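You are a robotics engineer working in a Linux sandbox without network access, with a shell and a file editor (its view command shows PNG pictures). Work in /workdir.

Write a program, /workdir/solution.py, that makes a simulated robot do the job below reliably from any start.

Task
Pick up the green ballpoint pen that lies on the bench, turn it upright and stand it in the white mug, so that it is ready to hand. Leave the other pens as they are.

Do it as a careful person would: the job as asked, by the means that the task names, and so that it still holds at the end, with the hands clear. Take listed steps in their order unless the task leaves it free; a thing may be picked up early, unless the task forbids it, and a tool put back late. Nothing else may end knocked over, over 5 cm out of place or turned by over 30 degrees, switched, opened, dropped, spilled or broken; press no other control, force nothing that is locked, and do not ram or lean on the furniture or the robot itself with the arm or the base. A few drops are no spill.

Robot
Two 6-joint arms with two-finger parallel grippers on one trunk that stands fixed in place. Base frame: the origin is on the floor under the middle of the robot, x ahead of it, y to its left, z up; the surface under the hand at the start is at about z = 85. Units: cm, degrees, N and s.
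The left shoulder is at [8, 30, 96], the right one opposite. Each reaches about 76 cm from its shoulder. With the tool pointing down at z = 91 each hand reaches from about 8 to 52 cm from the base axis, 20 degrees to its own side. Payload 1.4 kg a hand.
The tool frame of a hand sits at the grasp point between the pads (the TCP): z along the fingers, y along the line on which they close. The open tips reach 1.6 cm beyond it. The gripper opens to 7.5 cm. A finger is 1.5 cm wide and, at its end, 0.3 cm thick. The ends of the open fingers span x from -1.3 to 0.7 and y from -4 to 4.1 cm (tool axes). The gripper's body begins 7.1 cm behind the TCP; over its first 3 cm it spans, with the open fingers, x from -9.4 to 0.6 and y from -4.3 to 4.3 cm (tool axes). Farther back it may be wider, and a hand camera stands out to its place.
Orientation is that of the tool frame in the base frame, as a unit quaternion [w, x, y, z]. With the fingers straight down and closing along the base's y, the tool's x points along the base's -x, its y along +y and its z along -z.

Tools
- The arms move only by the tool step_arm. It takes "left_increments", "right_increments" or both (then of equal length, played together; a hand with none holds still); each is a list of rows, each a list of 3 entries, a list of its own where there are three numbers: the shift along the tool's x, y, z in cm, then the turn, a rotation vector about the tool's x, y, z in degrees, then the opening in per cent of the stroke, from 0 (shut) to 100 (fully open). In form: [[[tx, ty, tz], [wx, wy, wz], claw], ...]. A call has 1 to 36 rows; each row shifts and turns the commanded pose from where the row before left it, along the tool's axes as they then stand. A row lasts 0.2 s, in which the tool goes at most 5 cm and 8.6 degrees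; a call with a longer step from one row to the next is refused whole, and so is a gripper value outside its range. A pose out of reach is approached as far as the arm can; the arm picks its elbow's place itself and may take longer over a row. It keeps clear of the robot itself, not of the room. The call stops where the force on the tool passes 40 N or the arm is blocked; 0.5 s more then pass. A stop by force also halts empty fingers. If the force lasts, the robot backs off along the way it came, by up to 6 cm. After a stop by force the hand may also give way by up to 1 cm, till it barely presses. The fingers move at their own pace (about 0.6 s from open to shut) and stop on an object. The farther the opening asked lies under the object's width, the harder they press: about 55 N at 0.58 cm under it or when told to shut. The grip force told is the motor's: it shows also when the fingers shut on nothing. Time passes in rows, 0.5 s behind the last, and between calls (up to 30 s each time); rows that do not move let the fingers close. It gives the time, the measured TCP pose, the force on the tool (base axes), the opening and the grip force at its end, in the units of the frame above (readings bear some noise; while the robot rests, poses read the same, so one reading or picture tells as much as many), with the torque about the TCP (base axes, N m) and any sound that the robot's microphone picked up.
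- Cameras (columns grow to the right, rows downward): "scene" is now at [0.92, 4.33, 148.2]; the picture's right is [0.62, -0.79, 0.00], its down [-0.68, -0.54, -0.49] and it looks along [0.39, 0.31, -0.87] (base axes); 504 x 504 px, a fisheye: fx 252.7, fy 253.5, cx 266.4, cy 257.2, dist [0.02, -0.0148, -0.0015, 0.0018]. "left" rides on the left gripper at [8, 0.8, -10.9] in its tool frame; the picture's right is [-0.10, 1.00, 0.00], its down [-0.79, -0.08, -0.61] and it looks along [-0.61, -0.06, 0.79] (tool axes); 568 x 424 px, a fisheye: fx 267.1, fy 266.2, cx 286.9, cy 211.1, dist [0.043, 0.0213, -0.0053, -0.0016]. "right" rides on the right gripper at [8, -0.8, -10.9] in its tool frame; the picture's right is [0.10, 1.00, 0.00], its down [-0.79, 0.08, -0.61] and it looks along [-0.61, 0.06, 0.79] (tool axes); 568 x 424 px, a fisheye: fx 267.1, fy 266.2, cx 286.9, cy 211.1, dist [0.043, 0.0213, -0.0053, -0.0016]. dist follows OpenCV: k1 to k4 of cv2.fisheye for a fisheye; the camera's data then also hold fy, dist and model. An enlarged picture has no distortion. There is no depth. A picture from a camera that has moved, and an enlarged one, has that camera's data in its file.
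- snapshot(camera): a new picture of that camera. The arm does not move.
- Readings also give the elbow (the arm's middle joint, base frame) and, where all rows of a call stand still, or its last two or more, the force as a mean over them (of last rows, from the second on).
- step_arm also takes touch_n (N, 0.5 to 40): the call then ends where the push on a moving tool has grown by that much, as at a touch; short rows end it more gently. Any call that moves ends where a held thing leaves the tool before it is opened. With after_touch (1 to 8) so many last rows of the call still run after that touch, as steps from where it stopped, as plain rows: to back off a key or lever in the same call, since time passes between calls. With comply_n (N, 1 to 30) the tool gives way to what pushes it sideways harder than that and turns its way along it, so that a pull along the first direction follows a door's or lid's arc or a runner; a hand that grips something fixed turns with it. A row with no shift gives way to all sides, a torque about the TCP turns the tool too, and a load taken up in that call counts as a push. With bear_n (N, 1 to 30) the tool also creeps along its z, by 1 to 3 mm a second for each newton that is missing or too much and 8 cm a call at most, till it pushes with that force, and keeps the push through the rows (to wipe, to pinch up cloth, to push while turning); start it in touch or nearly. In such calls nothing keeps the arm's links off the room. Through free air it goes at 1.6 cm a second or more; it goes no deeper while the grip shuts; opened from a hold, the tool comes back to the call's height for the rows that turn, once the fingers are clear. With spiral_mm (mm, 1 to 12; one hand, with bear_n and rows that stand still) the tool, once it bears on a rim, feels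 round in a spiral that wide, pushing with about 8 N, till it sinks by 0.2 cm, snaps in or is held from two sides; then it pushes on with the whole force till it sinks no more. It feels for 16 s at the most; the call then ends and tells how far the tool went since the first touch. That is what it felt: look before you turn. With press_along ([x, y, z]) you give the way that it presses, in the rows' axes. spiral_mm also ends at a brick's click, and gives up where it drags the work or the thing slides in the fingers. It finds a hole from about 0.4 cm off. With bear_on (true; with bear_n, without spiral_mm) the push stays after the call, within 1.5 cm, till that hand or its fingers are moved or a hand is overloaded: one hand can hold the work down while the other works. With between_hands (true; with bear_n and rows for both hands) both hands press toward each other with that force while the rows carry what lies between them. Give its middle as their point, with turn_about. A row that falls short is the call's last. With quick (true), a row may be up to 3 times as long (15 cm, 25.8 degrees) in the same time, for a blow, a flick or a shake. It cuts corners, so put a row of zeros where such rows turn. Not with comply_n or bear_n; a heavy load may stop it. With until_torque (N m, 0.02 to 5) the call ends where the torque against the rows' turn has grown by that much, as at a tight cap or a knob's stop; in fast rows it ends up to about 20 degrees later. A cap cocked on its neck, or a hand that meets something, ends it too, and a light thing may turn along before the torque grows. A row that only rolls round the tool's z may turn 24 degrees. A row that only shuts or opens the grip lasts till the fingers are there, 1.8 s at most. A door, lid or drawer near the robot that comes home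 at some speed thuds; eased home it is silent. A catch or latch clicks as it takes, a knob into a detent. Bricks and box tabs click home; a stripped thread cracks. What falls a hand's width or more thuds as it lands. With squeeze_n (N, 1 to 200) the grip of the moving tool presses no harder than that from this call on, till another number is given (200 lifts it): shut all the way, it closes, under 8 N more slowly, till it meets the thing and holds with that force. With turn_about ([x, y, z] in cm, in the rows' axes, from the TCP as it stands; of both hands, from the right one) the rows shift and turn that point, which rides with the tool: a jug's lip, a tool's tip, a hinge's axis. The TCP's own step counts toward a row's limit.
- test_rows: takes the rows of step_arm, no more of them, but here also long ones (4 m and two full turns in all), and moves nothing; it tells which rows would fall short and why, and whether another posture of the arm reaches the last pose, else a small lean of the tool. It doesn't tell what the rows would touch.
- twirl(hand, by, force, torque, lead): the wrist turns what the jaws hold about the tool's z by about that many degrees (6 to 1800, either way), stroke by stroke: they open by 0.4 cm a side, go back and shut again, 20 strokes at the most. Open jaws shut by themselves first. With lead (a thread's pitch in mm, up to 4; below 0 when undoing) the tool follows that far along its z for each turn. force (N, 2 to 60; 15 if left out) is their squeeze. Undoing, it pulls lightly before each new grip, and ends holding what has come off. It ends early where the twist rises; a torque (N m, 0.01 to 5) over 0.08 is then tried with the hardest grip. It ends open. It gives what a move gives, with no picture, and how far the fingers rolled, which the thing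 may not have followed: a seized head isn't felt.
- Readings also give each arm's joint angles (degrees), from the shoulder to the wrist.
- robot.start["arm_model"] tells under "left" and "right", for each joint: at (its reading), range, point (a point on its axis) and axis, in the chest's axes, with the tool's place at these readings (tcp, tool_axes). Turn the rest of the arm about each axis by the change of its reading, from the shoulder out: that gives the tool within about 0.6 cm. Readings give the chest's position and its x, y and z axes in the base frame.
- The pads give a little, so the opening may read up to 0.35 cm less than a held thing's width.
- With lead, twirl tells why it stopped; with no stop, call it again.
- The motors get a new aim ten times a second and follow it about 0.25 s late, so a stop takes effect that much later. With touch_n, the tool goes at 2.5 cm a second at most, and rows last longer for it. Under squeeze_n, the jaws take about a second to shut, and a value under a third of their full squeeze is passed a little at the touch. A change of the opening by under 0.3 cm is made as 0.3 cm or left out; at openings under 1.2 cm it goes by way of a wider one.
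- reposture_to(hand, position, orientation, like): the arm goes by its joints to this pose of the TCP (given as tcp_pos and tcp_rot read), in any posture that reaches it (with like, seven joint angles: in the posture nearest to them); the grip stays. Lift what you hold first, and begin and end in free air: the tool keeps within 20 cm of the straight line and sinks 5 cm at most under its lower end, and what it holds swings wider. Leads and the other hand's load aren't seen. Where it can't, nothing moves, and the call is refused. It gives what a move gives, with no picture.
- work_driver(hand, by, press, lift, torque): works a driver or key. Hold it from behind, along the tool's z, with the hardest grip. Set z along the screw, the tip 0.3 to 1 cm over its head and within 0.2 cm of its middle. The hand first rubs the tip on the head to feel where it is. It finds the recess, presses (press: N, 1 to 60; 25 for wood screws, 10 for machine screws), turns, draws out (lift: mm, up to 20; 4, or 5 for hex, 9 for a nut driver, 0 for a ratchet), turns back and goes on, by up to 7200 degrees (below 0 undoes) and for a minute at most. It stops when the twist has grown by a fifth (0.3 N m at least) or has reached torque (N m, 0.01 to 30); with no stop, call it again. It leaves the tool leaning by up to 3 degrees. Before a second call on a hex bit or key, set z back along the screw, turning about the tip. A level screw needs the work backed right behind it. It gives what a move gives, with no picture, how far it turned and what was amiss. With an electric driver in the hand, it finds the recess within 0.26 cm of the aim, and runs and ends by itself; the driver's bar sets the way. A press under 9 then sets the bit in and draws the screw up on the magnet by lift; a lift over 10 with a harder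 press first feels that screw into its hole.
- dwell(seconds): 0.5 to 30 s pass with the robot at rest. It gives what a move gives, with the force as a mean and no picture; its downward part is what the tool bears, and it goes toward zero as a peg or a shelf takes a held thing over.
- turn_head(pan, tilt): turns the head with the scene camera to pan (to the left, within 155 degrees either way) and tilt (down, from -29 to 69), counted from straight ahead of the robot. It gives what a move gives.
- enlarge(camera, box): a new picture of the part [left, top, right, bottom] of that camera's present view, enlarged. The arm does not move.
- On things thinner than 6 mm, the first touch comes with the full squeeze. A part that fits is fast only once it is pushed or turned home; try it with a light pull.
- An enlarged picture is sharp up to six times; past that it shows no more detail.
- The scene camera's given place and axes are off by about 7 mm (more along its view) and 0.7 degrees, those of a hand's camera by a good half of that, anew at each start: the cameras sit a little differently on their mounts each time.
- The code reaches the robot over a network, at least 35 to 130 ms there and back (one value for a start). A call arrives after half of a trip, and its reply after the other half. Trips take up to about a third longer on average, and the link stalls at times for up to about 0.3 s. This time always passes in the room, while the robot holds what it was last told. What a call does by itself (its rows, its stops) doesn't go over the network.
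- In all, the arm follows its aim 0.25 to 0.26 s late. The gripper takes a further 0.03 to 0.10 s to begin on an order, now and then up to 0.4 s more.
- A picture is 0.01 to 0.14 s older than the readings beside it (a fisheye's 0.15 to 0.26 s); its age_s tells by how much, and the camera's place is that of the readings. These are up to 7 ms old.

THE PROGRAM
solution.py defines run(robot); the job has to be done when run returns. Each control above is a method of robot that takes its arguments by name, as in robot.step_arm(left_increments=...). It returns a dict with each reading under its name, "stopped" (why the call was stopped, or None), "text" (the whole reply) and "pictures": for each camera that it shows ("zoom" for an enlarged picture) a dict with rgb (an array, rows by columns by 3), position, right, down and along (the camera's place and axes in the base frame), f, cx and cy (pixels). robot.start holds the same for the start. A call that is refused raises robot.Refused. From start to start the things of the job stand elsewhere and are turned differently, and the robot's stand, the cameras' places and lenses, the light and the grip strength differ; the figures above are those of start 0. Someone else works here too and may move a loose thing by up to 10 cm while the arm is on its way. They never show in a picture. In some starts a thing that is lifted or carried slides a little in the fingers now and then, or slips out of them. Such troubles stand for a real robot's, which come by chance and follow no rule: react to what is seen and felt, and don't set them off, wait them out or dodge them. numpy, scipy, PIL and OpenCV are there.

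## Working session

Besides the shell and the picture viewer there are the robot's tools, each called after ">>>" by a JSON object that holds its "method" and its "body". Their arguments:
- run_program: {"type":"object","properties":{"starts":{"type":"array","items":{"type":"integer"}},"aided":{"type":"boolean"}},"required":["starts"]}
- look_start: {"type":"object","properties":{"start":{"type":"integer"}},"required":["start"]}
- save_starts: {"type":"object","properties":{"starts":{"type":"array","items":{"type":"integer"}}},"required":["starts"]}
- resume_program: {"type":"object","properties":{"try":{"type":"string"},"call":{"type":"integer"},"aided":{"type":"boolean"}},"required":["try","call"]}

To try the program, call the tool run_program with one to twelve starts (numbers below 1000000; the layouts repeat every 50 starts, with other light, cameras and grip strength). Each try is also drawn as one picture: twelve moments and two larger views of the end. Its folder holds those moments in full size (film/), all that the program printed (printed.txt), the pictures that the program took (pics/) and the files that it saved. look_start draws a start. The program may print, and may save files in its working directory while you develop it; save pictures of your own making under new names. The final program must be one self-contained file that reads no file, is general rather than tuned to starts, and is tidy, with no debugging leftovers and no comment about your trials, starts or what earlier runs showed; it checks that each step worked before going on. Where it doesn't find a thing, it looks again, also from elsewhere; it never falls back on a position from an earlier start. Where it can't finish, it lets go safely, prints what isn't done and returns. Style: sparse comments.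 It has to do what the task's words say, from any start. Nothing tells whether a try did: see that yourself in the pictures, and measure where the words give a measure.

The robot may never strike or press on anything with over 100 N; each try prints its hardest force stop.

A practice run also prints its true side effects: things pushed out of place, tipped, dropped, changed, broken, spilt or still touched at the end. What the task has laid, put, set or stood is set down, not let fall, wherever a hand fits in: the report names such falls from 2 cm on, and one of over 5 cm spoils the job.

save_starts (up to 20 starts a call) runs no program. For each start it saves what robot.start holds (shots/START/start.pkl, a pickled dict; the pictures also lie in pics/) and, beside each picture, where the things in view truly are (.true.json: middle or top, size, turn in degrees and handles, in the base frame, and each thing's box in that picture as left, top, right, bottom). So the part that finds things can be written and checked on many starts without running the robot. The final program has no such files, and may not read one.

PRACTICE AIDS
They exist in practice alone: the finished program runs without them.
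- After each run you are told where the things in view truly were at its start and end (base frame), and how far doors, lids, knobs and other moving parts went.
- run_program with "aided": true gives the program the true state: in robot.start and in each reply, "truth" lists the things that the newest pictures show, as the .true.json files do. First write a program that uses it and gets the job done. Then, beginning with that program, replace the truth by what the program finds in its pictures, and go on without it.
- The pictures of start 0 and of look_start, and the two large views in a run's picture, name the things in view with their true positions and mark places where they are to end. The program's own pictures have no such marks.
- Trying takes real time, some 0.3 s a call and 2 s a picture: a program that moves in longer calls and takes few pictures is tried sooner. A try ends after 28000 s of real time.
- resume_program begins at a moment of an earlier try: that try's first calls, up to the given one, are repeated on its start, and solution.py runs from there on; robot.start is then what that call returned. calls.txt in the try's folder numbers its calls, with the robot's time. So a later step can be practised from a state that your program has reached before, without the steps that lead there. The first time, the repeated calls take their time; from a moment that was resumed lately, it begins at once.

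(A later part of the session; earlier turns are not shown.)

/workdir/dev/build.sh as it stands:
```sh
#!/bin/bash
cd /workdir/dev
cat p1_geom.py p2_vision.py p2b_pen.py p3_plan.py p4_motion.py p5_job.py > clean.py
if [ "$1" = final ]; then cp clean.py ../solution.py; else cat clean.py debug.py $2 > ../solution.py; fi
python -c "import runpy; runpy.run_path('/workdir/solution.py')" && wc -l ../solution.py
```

>>> {"method": "run_program", "body": {"starts": [87,68,70,12090,10989,53,61,86,69,58,75,85], "aided": true}}

```text
start 87: the program ran to its end; ended at 95 s after 85 calls; force stops 0; side effects: none; picture: runs/026_start87/film.png
truly, at the start (base frame, cm): blank ballpoint pen middle [65.6, -5.1, 85.8], turned 85.0 degrees; mug middle [58.1, 12.2, 89.7], turned -156.0 degrees; blank ballpoint pen middle [66.3, -19.9, 85.7], turned -90.0 degrees; pen case lid middle [76.8, 26.0, 86.9], turned to -0.0 degrees (shut 0.0, open 100.0); pen case middle [77.0, 26.0, 85.8], turned -90.0 degrees; index card middle [78.0, 45.0, 85.1], turned -86.0 degrees; top drawer unit drawer middle [72.0, 37.0, 58.8], slid to 0.0 (shut 0.0, open 45.5); blank ballpoint pen middle [79.9, 12.6, 86.2], turned -90.0 degrees
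truly, at the end (base frame, cm): blank ballpoint pen middle [62.0, 11.7, 91.9], turned 91.0 degrees; mug middle [58.1, 12.2, 89.7], turned -156.0 degrees; pen button middle [63.3, 11.6, 98.7], slid to -0.0 (shut 0.0, open 0.5); blank ballpoint pen middle [66.3, -19.9, 85.7], turned -90.0 degrees; pen case lid middle [76.8, 26.0, 86.9], turned to -0.0 degrees (shut 0.0, open 100.0); pen case middle [77.0, 26.0, 85.8], turned -90.0 degrees
truly, parts that move: pen case lid turns from 0 (shut) to 100 (open) degrees: -0 at the start, -0 to -0 on the way, -0 at the end; top drawer unit drawer slides from 0 (shut) to 455 (open) mm: 0 at the start, 0 to 0 on the way, 0 at the end; pen button slides from 0 (shut) to 5 (open) mm: -0 at the start, -0 to -0 on the way, -0 at the end; pen case lid turns from 0 (shut) to 100 (open) degrees: -0 at the start, -0 to -0 on the way, -0 at the end; emergency stop slides from 0 (shut) to 8 (open) mm: 0 at the start, 0 to 0 on the way, 0 at the end; start button slides from 0 (shut) to 5 (open) mm: -0 at the start, -0 to -0 on the way, -0 at the end; pen case lid turns from 0 (shut) to 100 (open) degrees: -0 at the start, -0 to -0 on the way, -0 at the end; program dial turns from -50 (shut) to 50 (open) degrees: 0 at the start, 0 to 0 on the way, 0 at the end
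The green pen stands in the white mug.

start 68: the program ran to its end; ended at 92 s after 86 calls; force stops 0; side effects: none; picture: runs/026_start68/film.png
truly, at the start (base frame, cm): blank ballpoint pen middle [60.6, -10.1, 85.8], turned 85.0 degrees; mug middle [48.5, -1.7, 89.7], turned -23.0 degrees; blank ballpoint pen middle [61.3, -24.9, 85.7], turned -90.0 degrees; pen case lid middle [71.8, 21.0, 86.9], turned to -0.0 degrees (shut 0.0, open 100.0); pen case middle [72.0, 21.0, 85.8], turned -90.0 degrees; index card middle [73.0, 40.0, 85.1], turned -86.0 degrees; top drawer unit drawer middle [67.0, 32.0, 58.8], slid to 0.0 (shut 0.0, open 45.5); blank ballpoint pen middle [74.9, 7.6, 86.2], turned -90.0 degrees; blank ballpoint pen middle [74.9, -7.4, 86.2], turned -90.0 degrees; blank ballpoint pen middle [74.9, 4.6, 86.2], turned -90.0 degrees; ink pad middle [76.0, 58.0, 85.8], turned -90.0 degrees; pen case lid middle [83.8, 21.5, 86.9], turned to -0.0 degrees (shut 0.0, open 100.0)
truly, at the end (base frame, cm): blank ballpoint pen middle [49.0, -2.2, 91.9], turned 38.0 degrees; mug middle [48.6, -1.7, 89.7], turned -23.0 degrees; pen button middle [50.6, -2.4, 98.6], slid to -0.0 (shut 0.0, open 0.5); blank ballpoint pen middle [61.3, -24.9, 85.7], turned -90.0 degrees; pen case lid middle [71.8, 21.0, 86.9], turned to -0.0 degrees (shut 0.0, open 100.0); pen case middle [72.0, 21.0, 85.8], turned -90.0 degrees; index card middle [73.0, 40.0, 85.1], turned -86.0 degrees
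truly, parts that move: pen case lid turns from 0 (shut) to 100 (open) degrees: -0 at the start, -0 to -0 on the way, -0 at the end; top drawer unit drawer slides from 0 (shut) to 455 (open) mm: 0 at the start, 0 to 0 on the way, 0 at the end; pen case lid turns from 0 (shut) to 100 (open) degrees: -0 at the start, -0 to -0 on the way, -0 at the end; pen case lid turns from 0 (shut) to 100 (open) degrees: -0 at the start, -0 to -0 on the way, -0 at the end; pen button slides from 0 (shut) to 5 (open) mm: -0 at the start, -0 to -0 on the way, -0 at the end; emergency stop slides from 0 (shut) to 8 (open) mm: 0 at the start, 0 to 0 on the way, 0 at the end; start button slides from 0 (shut) to 5 (open) mm: -0 at the start, -0 to -0 on the way, -0 at the end; program dial turns from -50 (shut) to 50 (open) degrees: 0 at the start, 0 to 0 on the way, 0 at the end
The green pen stands in the white mug.

start 70: the program ran to its end; ended at 90 s after 83 calls; force stops 0; side effects: none; picture: runs/026_start70/film.png
truly, at the start (base frame, cm): blank ballpoint pen middle [60.6, -10.1, 85.8], turned 85.0 degrees; mug middle [50.3, 14.9, 89.7], turned 15.0 degrees; blank ballpoint pen middle [61.3, -24.9, 85.7], turned -90.0 degrees; pen case lid middle [71.8, 21.0, 86.9], turned to -0.0 degrees (shut 0.0, open 100.0); pen case middle [72.0, 21.0, 85.8], turned -90.0 degrees; index card middle [73.0, 40.0, 85.1], turned -86.0 degrees; top drawer unit drawer middle [67.0, 32.0, 58.8], slid to 0.0 (shut 0.0, open 45.5); blank ballpoint pen middle [74.9, -7.4, 86.2], turned -90.0 degrees; blank ballpoint pen middle [74.9, 7.6, 86.2], turned -90.0 degrees; blank ballpoint pen middle [74.9, 4.6, 86.2], turned -90.0 degrees; ink pad middle [76.0, 58.0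, 85.8], turned -90.0 degrees
truly, at the end (base frame, cm): blank ballpoint pen middle [50.8, 13.3, 91.9], turned 93.0 degrees; mug middle [50.3, 14.9, 89.7], turned 15.0 degrees; pen button middle [52.2, 12.8, 98.6], slid to -0.0 (shut 0.0, open 0.5); blank ballpoint pen middle [61.3, -24.9, 85.7], turned -90.0 degrees; pen case lid middle [71.8, 21.0, 86.9], turned to -0.0 degrees (shut 0.0, open 100.0); pen case middle [72.0, 21.0, 85.8], turned -90.0 degrees; index card middle [73.0, 40.0, 85.1], turned -86.0 degrees
truly, parts that move: pen case lid turns from 0 (shut) to 100 (open) degrees: -0 at the start, -0 to -0 on the way, -0 at the end; top drawer unit drawer slides from 0 (shut) to 455 (open) mm: 0 at the start, 0 to 0 on the way, 0 at the end; pen button slides from 0 (shut) to 5 (open) mm: -0 at the start, -0 to -0 on the way, -0 at the end; pen case lid turns from 0 (shut) to 100 (open) degrees: -0 at the start, -0 to -0 on the way, -0 at the end; emergency stop slides from 0 (shut) to 8 (open) mm: 0 at the start, 0 to 0 on the way, 0 at the end; start button slides from 0 (shut) to 5 (open) mm: -0 at the start, -0 to -0 on the way, -0 at the end; pen case lid turns from 0 (shut) to 100 (open) degrees: -0 at the start, -0 to -0 on the way, -0 at the end; program dial turns from -50 (shut) to 50 (open) degrees: 0 at the start, 0 to 0 on the way, 0 at the end
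The green pen stands in the white mug.

start 12090: the program ran to its end; ended at 92 s after 81 calls; force stops 0; side effects: none; picture: runs/026_start12090/film.png
truly, at the start (base frame, cm): blank ballpoint pen middle [60.6, -10.1, 85.8], turned 85.0 degrees; mug middle [59.5, 13.0, 89.7], turned -175.0 degrees; blank ballpoint pen middle [61.3, -24.9, 85.7], turned -90.0 degrees; pen case lid middle [71.8, 21.0, 86.9], turned to -0.0 degrees (shut 0.0, open 100.0); pen case middle [72.0, 21.0, 85.8], turned -90.0 degrees; index card middle [73.0, 40.0, 85.1], turned -86.0 degrees; top drawer unit drawer middle [67.0, 32.0, 58.8], slid to 0.0 (shut 0.0, open 45.5); blank ballpoint pen middle [74.9, 7.6, 86.2], turned -90.0 degrees; blank ballpoint pen middle [74.9, -7.4, 86.2], turned -90.0 degrees; blank ballpoint pen middle [74.9, 4.6, 86.2], turned -90.0 degrees; ink pad middle [76.0, 58.0, 85.8], turned -90.0 degrees; pen case lid middle [83.8, 21.5, 86.9], turned to -0.0 degrees (shut 0.0, open 100.0)
truly, at the end (base frame, cm): blank ballpoint pen middle [63.0, 11.8, 92.0], turned -19.0 degrees; mug middle [59.5, 13.0, 89.7], turned -175.0 degrees; pen button middle [64.5, 10.9, 98.6], slid to -0.0 (shut 0.0, open 0.5); blank ballpoint pen middle [61.3, -24.9, 85.7], turned -90.0 degrees; pen case lid middle [71.8, 21.0, 86.9], turned to -0.0 degrees (shut 0.0, open 100.0); pen case middle [72.0, 21.0, 85.8], turned -90.0 degrees; index card middle [73.0, 40.0, 85.1], turned -86.0 degrees
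truly, parts that move: pen case lid turns from 0 (shut) to 100 (open) degrees: -0 at the start, -0 to -0 on the way, -0 at the end; top drawer unit drawer slides from 0 (shut) to 455 (open) mm: 0 at the start, 0 to 0 on the way, 0 at the end; pen case lid turns from 0 (shut) to 100 (open) degrees: -0 at the start, -0 to -0 on the way, -0 at the end; pen case lid turns from 0 (shut) to 100 (open) degrees: -0 at the start, -0 to -0 on the way, -0 at the end; pen button slides from 0 (shut) to 5 (open) mm: -0 at the start, -0 to -0 on the way, -0 at the end; emergency stop slides from 0 (shut) to 8 (open) mm: 0 at the start, 0 to 0 on the way, 0 at the end; start button slides from 0 (shut) to 5 (open) mm: -0 at the start, -0 to -0 on the way, -0 at the end; reset button slides from 0 (shut) to 5 (open) mm: -0 at the start, -0 to -0 on the way, -0 at the end
The green pen stands in the white mug.

start 10989: the program ran to its end; ended at 94 s after 84 calls; force stops 0; side effects: none; picture: runs/026_start10989/film.png
truly, at the start (base frame, cm): blank ballpoint pen middle [65.6, -10.1, 85.8], turned 85.0 degrees; mug middle [56.9, 11.1, 89.7], turned 100.0 degrees; blank ballpoint pen middle [66.3, -24.9, 85.7], turned -90.0 degrees; pen case lid middle [76.8, 21.0, 86.9], turned to -0.0 degrees (shut 0.0, open 100.0); pen case middle [77.0, 21.0, 85.8], turned -90.0 degrees; index card middle [78.0, 40.0, 85.1], turned -86.0 degrees; top drawer unit drawer middle [72.0, 32.0, 58.8], slid to 0.0 (shut 0.0, open 45.5)
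truly, at the end (base frame, cm): blank ballpoint pen middle [59.1, 8.1, 92.0], turned -10.0 degrees; mug middle [56.9, 11.1, 89.7], turned 100.0 degrees; pen button middle [60.7, 7.3, 98.6], slid to -0.0 (shut 0.0, open 0.5); blank ballpoint pen middle [66.3, -24.9, 85.7], turned -90.0 degrees; pen case lid middle [76.8, 21.0, 86.9], turned to -0.0 degrees (shut 0.0, open 100.0)
truly, parts that move: pen case lid turns from 0 (shut) to 100 (open) degrees: -0 at the start, -0 to -0 on the way, -0 at the end; top drawer unit drawer slides from 0 (shut) to 455 (open) mm: 0 at the start, 0 to 0 on the way, 0 at the end; pen button slides from 0 (shut) to 5 (open) mm: -0 at the start, -0 to -0 on the way, -0 at the end; pen case lid turns from 0 (shut) to 100 (open) degrees: -0 at the start, -0 to -0 on the way, -0 at the end; emergency stop slides from 0 (shut) to 8 (open) mm: 0 at the start, 0 to 0 on the way, 0 at the end; start button slides from 0 (shut) to 5 (open) mm: -0 at the start, -0 to -0 on the way, -0 at the end; pen case lid turns from 0 (shut) to 100 (open) degrees: -0 at the start, -0 to -0 on the way, -0 at the end; program dial turns from -50 (shut) to 50 (open) degrees: 0 at the start, 0 to 0 on the way, 0 at the end
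The green pen stands in the white mug.

start 53: the program ran to its end; ended at 97 s after 86 calls; force stops 0; side effects: none; picture: runs/026_start53/film.png
truly, at the start (base frame, cm): blank ballpoint pen middle [65.6, -15.1, 85.8], turned 85.0 degrees; mug middle [55.1, -1.5, 89.7], turned 68.0 degrees; blank ballpoint pen middle [66.3, -29.9, 85.7], turned -90.0 degrees; index card middle [78.0, 35.0, 85.1], turned -86.0 degrees; pen case lid middle [76.8, 16.0, 86.9], turned to -0.0 degrees (shut 0.0, open 100.0); pen case middle [77.0, 16.0, 85.8], turned -90.0 degrees; top drawer unit drawer middle [72.0, 27.0, 58.8], slid to 0.0 (shut 0.0, open 45.5); blank ballpoint pen middle [79.9, -12.4, 86.2], turned -90.0 degrees
truly, at the end (base frame, cm): blank ballpoint pen middle [55.4, -5.6, 91.9], turned 27.0 degrees; mug middle [55.1, -1.5, 89.7], turned 68.0 degrees; pen button middle [55.6, -6.8, 98.7], slid to -0.0 (shut 0.0, open 0.5); blank ballpoint pen middle [66.3, -29.9, 85.7], turned -90.0 degrees
truly, parts that move: pen case lid turns from 0 (shut) to 100 (open) degrees: -0 at the start, -0 to -0 on the way, -0 at the end; top drawer unit drawer slides from 0 (shut) to 455 (open) mm: 0 at the start, 0 to 0 on the way, 0 at the end; pen button slides from 0 (shut) to 5 (open) mm: -0 at the start, -0 to -0 on the way, -0 at the end; pen case lid turns from 0 (shut) to 100 (open) degrees: -0 at the start, -0 to -0 on the way, -0 at the end; emergency stop slides from 0 (shut) to 8 (open) mm: 0 at the start, 0 to 0 on the way, 0 at the end; start button slides from 0 (shut) to 5 (open) mm: -0 at the start, -0 to -0 on the way, -0 at the end; pen case lid turns from 0 (shut) to 100 (open) degrees: -0 at the start, -0 to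 -0 on the way, -0 at the end; program dial turns from -50 (shut) to 50 (open) degrees: 0 at the start, 0 to 0 on the way, 0 at the end
The green pen stands in the white mug.

start 61: the program ran to its end; ended at 87 s after 80 calls; force stops 0; side effects: none; picture: runs/026_start61/film.png
truly, at the start (base frame, cm): blank ballpoint pen middle [60.6, -10.1, 85.8], turned 85.0 degrees; mug middle [46.1, 1.6, 89.7], turned 3.0 degrees; blank ballpoint pen middle [61.3, -24.9, 85.7], turned -90.0 degrees; pen case lid middle [71.8, 21.0, 86.9], turned to -0.0 degrees (shut 0.0, open 100.0); pen case middle [72.0, 21.0, 85.8], turned -90.0 degrees; index card middle [73.0, 40.0, 85.1], turned -86.0 degrees; top drawer unit drawer middle [67.0, 32.0, 58.8], slid to 0.0 (shut 0.0, open 45.5); blank ballpoint pen middle [74.9, -7.4, 86.2], turned -90.0 degrees; blank ballpoint pen middle [74.9, 7.6, 86.2], turned -90.0 degrees; blank ballpoint pen middle [74.9, 4.6, 86.2], turned -90.0 degrees; ink pad middle [76.0, 58.0, 85.8], turned -90.0 degrees
truly, at the end (base frame, cm): blank ballpoint pen middle [46.2, -0.4, 92.0], turned 46.0 degrees; mug middle [46.1, 1.6, 89.7], turned 3.0 degrees; pen button middle [47.0, -0.9, 98.8], slid to -0.0 (shut 0.0, open 0.5); blank ballpoint pen middle [61.3, -24.9, 85.7], turned -90.0 degrees; pen case lid middle [71.8, 21.0, 86.9], turned to -0.0 degrees (shut 0.0, open 100.0); pen case middle [72.0, 21.0, 85.8], turned -90.0 degrees; index card middle [73.0, 40.0, 85.1], turned -86.0 degrees
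truly, parts that move: pen case lid turns from 0 (shut) to 100 (open) degrees: -0 at the start, -0 to -0 on the way, -0 at the end; top drawer unit drawer slides from 0 (shut) to 455 (open) mm: 0 at the start, 0 to 0 on the way, 0 at the end; pen button slides from 0 (shut) to 5 (open) mm: -0 at the start, -0 to -0 on the way, -0 at the end; pen case lid turns from 0 (shut) to 100 (open) degrees: -0 at the start, -0 to -0 on the way, -0 at the end; emergency stop slides from 0 (shut) to 8 (open) mm: 0 at the start, 0 to 0 on the way, 0 at the end; start button slides from 0 (shut) to 5 (open) mm: -0 at the start, -0 to -0 on the way, -0 at the end; pen case lid turns from 0 (shut) to 100 (open) degrees: -0 at the start, -0 to -0 on the way, -0 at the end
The green pen stands in the white mug.

start 86: the program ran to its end; ended at 92 s after 80 calls; force stops 0; side effects: none; picture: runs/026_start86/film.png
truly, at the start (base frame, cm): blank ballpoint pen middle [55.6, -10.1, 85.8], turned 85.0 degrees; mug middle [43.0, 12.4, 89.7], turned -10.0 degrees; blank ballpoint pen middle [56.3, -24.9, 85.7], turned -90.0 degrees; pen case lid middle [66.8, 21.0, 86.9], turned to -0.0 degrees (shut 0.0, open 100.0); pen case middle [67.0, 21.0, 85.8], turned -90.0 degrees; index card middle [68.0, 40.0, 85.1], turned -86.0 degrees; top drawer unit drawer middle [62.0, 32.0, 58.8], slid to 0.0 (shut 0.0, open 45.5); blank ballpoint pen middle [69.9, 7.6, 86.2], turned -90.0 degrees; blank ballpoint pen middle [69.9, -7.4, 86.2], turned -90.0 degrees; pen case lid middle [78.8, 21.5, 86.9], turned to -0.0 degrees (shut 0.0, open 100.0); blank ballpoint pen middle [69.9, 4.6, 86.2], turned -90.0 degrees; pen case middle [79.0, 21.5, 85.8], turned -90.0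 degrees; ink pad middle [71.0, 58.0, 85.8], turned -90.0 degrees; blank ballpoint pen middle [69.9, 1.4, 86.2], turned 90.0 degrees; rubber stamp middle [81.0, 38.0, 88.9], turned -80.0 degrees; pen tray middle [70.5, 0.0, 85.5], turned -90.0 degrees
truly, at the end (base frame, cm): blank ballpoint pen middle [43.5, 11.1, 92.0], turned 81.0 degrees; mug middle [43.0, 12.4, 89.7], turned -10.0 degrees; pen button middle [44.2, 10.8, 98.8], slid to -0.0 (shut 0.0, open 0.5); blank ballpoint pen middle [56.3, -24.9, 85.7], turned -90.0 degrees; pen case lid middle [66.8, 21.0, 86.9], turned to -0.0 degrees (shut 0.0, open 100.0); pen case middle [67.0, 21.0, 85.8], turned -90.0 degrees; index card middle [68.0, 40.0, 85.1], turned -86.0 degrees
truly, parts that move: pen case lid turns from 0 (shut) to 100 (open) degrees: -0 at the start, -0 to -0 on the way, -0 at the end; top drawer unit drawer slides from 0 (shut) to 455 (open) mm: 0 at the start, 0 to 0 on the way, 0 at the end; pen case lid turns from 0 (shut) to 100 (open) degrees: -0 at the start, -0 to -0 on the way, -0 at the end; pen button slides from 0 (shut) to 5 (open) mm: -0 at the start, -0 to -0 on the way, -0 at the end; emergency stop slides from 0 (shut) to 8 (open) mm: 0 at the start, 0 to 0 on the way, 0 at the end; start button slides from 0 (shut) to 5 (open) mm: -0 at the start, -0 to -0 on the way, -0 at the end; pen case lid turns from 0 (shut) to 100 (open) degrees: -0 at the start, -0 to -0 on the way, -0 at the end; program dial turns from -50 (shut) to 50 (open) degrees: 0 at the start, 0 to 0 on the way, 0 at the end
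The green pen stands in the white mug.

start 69: the program ran to its end; ended at 96 s after 85 calls; force stops 0; side effects: none; picture: runs/026_start69/film.png
truly, at the start (base frame, cm): blank ballpoint pen middle [65.6, -15.1, 85.8], turned 85.0 degrees; mug middle [62.6, 16.3, 89.7], turned 87.0 degrees; blank ballpoint pen middle [66.3, -29.9, 85.7], turned -90.0 degrees; index card middle [78.0, 35.0, 85.1], turned -86.0 degrees; pen case lid middle [76.8, 16.0, 86.9], turned to -0.0 degrees (shut 0.0, open 100.0); pen case middle [77.0, 16.0, 85.8], turned -90.0 degrees; top drawer unit drawer middle [72.0, 27.0, 58.8], slid to 0.0 (shut 0.0, open 45.5); blank ballpoint pen middle [79.9, -12.4, 86.2], turned -90.0 degrees
truly, at the end (base frame, cm): blank ballpoint pen middle [64.8, 13.4, 91.9], turned 83.0 degrees; mug middle [62.6, 16.3, 89.7], turned 87.0 degrees; pen button middle [66.1, 13.1, 98.7], slid to -0.0 (shut 0.0, open 0.5); blank ballpoint pen middle [66.3, -29.9, 85.7], turned -90.0 degrees
truly, parts that move: pen case lid turns from 0 (shut) to 100 (open) degrees: -0 at the start, -0 to -0 on the way, -0 at the end; top drawer unit drawer slides from 0 (shut) to 455 (open) mm: 0 at the start, 0 to 0 on the way, 0 at the end; pen button slides from 0 (shut) to 5 (open) mm: -0 at the start, -0 to -0 on the way, -0 at the end; pen case lid turns from 0 (shut) to 100 (open) degrees: -0 at the start, -0 to -0 on the way, -0 at the end; emergency stop slides from 0 (shut) to 8 (open) mm: 0 at the start, 0 to 0 on the way, 0 at the end; start button slides from 0 (shut) to 5 (open) mm: -0 at the start, -0 to -0 on the way, -0 at the end; pen case lid turns from 0 (shut) to 100 (open) degrees: -0 at the start, -0 to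 -0 on the way, -0 at the end; program dial turns from -50 (shut) to 50 (open) degrees: 0 at the start, 0 to 0 on the way, 0 at the end
The green pen stands in the white mug.

start 58: the program ran to its end; ended at 91 s after 87 calls; force stops 0; side effects: none; picture: runs/026_start58/film.png
truly, at the start (base frame, cm): blank ballpoint pen middle [60.6, -5.1, 85.8], turned 85.0 degrees; mug middle [57.9, 17.1, 89.7], turned -108.0 degrees; blank ballpoint pen middle [61.3, -19.9, 85.7], turned -90.0 degrees; pen case lid middle [71.8, 26.0, 86.9], turned to -0.0 degrees (shut 0.0, open 100.0); pen case middle [72.0, 26.0, 85.8], turned -90.0 degrees; index card middle [73.0, 45.0, 85.1], turned -86.0 degrees; blank ballpoint pen middle [74.9, 12.6, 86.2], turned -90.0 degrees; top drawer unit drawer middle [67.0, 37.0, 58.8], slid to 0.0 (shut 0.0, open 45.5); blank ballpoint pen middle [74.9, 9.6, 86.2], turned -90.0 degrees; blank ballpoint pen middle [74.9, 6.4, 86.2], turned 90.0 degrees; pen tray middle [75.5, 5.0, 85.5], turned -90.0 degrees; pen case lid middle [83.8, 26.5, 86.9], turned to -0.0 degrees (shut 0.0, open 100.0); pen case middle [84.0, 26.5, 85.8], turned -90.0 degrees
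truly, at the end (base frame, cm): blank ballpoint pen middle [60.5, 18.2, 92.0], turned -3.0 degrees; mug middle [57.9, 17.1, 89.7], turned -108.0 degrees; pen button middle [62.2, 18.0, 98.6], slid to -0.0 (shut 0.0, open 0.5); blank ballpoint pen middle [61.3, -19.9, 85.7], turned -90.0 degrees; pen case lid middle [71.8, 26.0, 86.9], turned to -0.0 degrees (shut 0.0, open 100.0); pen case middle [72.0, 26.0, 85.8], turned -90.0 degrees
truly, parts that move: pen case lid turns from 0 (shut) to 100 (open) degrees: -0 at the start, -0 to -0 on the way, -0 at the end; top drawer unit drawer slides from 0 (shut) to 455 (open) mm: 0 at the start, 0 to 0 on the way, 0 at the end; pen case lid turns from 0 (shut) to 100 (open) degrees: -0 at the start, -0 to -0 on the way, -0 at the end; pen case lid turns from 0 (shut) to 100 (open) degrees: -0 at the start, -0 to -0 on the way, -0 at the end; pen button slides from 0 (shut) to 5 (open) mm: -0 at the start, -0 to -0 on the way, -0 at the end; emergency stop slides from 0 (shut) to 8 (open) mm: 0 at the start, 0 to 0 on the way, 0 at the end; start button slides from 0 (shut) to 5 (open) mm: -0 at the start, -0 to -0 on the way, -0 at the end; program dial turns from -50 (shut) to 50 (open) degrees: 0 at the start, 0 to 0 on the way, 0 at the end
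The green pen stands in the white mug.

start 75: the program ran to its end; ended at 88 s after 82 calls; force stops 0; side effects: none; picture: runs/026_start75/film.png
truly, at the start (base frame, cm): blank ballpoint pen middle [60.6, -15.1, 85.8], turned 85.0 degrees; mug middle [59.2, 6.9, 89.7], turned 86.0 degrees; blank ballpoint pen middle [61.3, -29.9, 85.7], turned -90.0 degrees; pen button middle [68.2, -29.9, 85.5], slid to -0.0 (shut 0.0, open 0.5); pen button middle [67.5, -15.0, 85.8], slid to -0.0 (shut 0.0, open 0.5); index card middle [73.0, 35.0, 85.1], turned -86.0 degrees; pen case lid middle [71.8, 16.0, 86.9], turned to -0.0 degrees (shut 0.0, open 100.0); pen case middle [72.0, 16.0, 85.8], turned -90.0 degrees; blank ballpoint pen middle [74.9, -12.4, 86.2], turned -90.0 degrees; top drawer unit drawer middle [67.0, 27.0, 58.8], slid to 0.0 (shut 0.0, open 45.5); ink pad middle [76.0, 53.0, 85.8], turned -90.0 degrees; pen tray middle [75.5, -5.0, 85.5], turned -90.0 degrees; blank ballpoint pen middle [74.9, -3.6, 86.2], turned 90.0 degrees
truly, at the end (base frame, cm): blank ballpoint pen middle [57.3, 6.1, 91.9], turned 125.0 degrees; mug middle [59.2, 6.9, 89.7], turned 86.0 degrees; pen button middle [55.7, 7.4, 98.5], slid to -0.0 (shut 0.0, open 0.5); blank ballpoint pen middle [61.3, -29.9, 85.7], turned -90.0 degrees; index card middle [73.0, 35.0, 85.1], turned -86.0 degrees; pen case lid middle [71.8, 16.0, 86.9], turned to -0.0 degrees (shut 0.0, open 100.0); pen case middle [72.0, 16.0, 85.8], turned -90.0 degrees
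truly, parts that move: pen button slides from 0 (shut) to 5 (open) mm: -0 at the start, -0 to -0 on the way, -0 at the end; pen case lid turns from 0 (shut) to 100 (open) degrees: -0 at the start, -0 to -0 on the way, -0 at the end; top drawer unit drawer slides from 0 (shut) to 455 (open) mm: 0 at the start, 0 to 0 on the way, 0 at the end; emergency stop slides from 0 (shut) to 8 (open) mm: 0 at the start, 0 to 0 on the way, 0 at the end; start button slides from 0 (shut) to 5 (open) mm: -0 at the start, -0 to -0 on the way, -0 at the end; pen case lid turns from 0 (shut) to 100 (open) degrees: -0 at the start, -0 to -0 on the way, -0 at the end; pen case lid turns from 0 (shut) to 100 (open) degrees: -0 at the start, -0 to -0 on the way, -0 at the end; program dial turns from -50 (shut) to 50 (open) degrees: 0 at the start, 0 to 0 on the way, 0 at the end
The green pen stands in the white mug.

start 85: the program ran to its end; ended at 95 s after 80 calls; force stops 0; side effects: none; picture: runs/026_start85/film.png
truly, at the start (base frame, cm): blank ballpoint pen middle [65.6, -10.1, 85.8], turned 85.0 degrees; mug middle [61.3, 5.4, 89.7], turned 95.0 degrees; blank ballpoint pen middle [66.3, -24.9, 85.7], turned -90.0 degrees; pen case lid middle [76.8, 21.0, 86.9], turned to -0.0 degrees (shut 0.0, open 100.0); pen case middle [77.0, 21.0, 85.8], turned -90.0 degrees; index card middle [78.0, 40.0, 85.1], turned -86.0 degrees; top drawer unit drawer middle [72.0, 32.0, 58.8], slid to 0.0 (shut 0.0, open 45.5)
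truly, at the end (base frame, cm): blank ballpoint pen middle [59.5, 4.3, 91.8], turned 77.0 degrees; mug middle [61.3, 5.4, 89.7], turned 95.0 degrees; pen button middle [57.7, 5.2, 98.4], slid to -0.0 (shut 0.0, open 0.5); blank ballpoint pen middle [66.3, -24.9, 85.7], turned -90.0 degrees; pen case lid middle [76.8, 21.0, 86.9], turned to -0.0 degrees (shut 0.0, open 100.0)
truly, parts that move: pen case lid turns from 0 (shut) to 100 (open) degrees: -0 at the start, -0 to -0 on the way, -0 at the end; top drawer unit drawer slides from 0 (shut) to 455 (open) mm: 0 at the start, 0 to 0 on the way, 0 at the end; pen button slides from 0 (shut) to 5 (open) mm: -0 at the start, -0 to -0 on the way, -0 at the end; pen case lid turns from 0 (shut) to 100 (open) degrees: -0 at the start, -0 to -0 on the way, -0 at the end; emergency stop slides from 0 (shut) to 8 (open) mm: 0 at the start, 0 to 0 on the way, 0 at the end; pen case lid turns from 0 (shut) to 100 (open) degrees: -0 at the start, -0 to -0 on the way, -0 at the end; start button slides from 0 (shut) to 5 (open) mm: -0 at the start, -0 to -0 on the way, -0 at the end; program dial turns from -50 (shut) to 50 (open) degrees: 0 at the start, 0 to 0 on the way, 0 at the end
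The green pen stands in the white mug.
```

```bash
cd /workdir/dev && ./build.sh final && awk 'length>120' ../solution.py | wc -l && md5sum ../solution.py && grep -nE "truth|pickle|open\(|import " ../solution.py; cat > t26.py <<'EOF'
import sys,glob,re,numpy as np,os
for d in sorted(glob.glob('../runs/%s*'%sys.argv[1])):
    print(d, os.listdir(d))
    break
EOF
python t26.py 021
```

```text
1217 ../solution.py
0
547479a005652b8cd5cb7f4659c61304  ../solution.py
7:from collections import namedtuple
8:from contextlib import suppress
10:import cv2
11:import numpy as np
12:from scipy import ndimage, optimize
13:from scipy.spatial.transform import Rotation
../runs/021_start1076 ['film', 'calls.txt', 'solution.py', 'printed.txt', 'pics', 'film.png']
```

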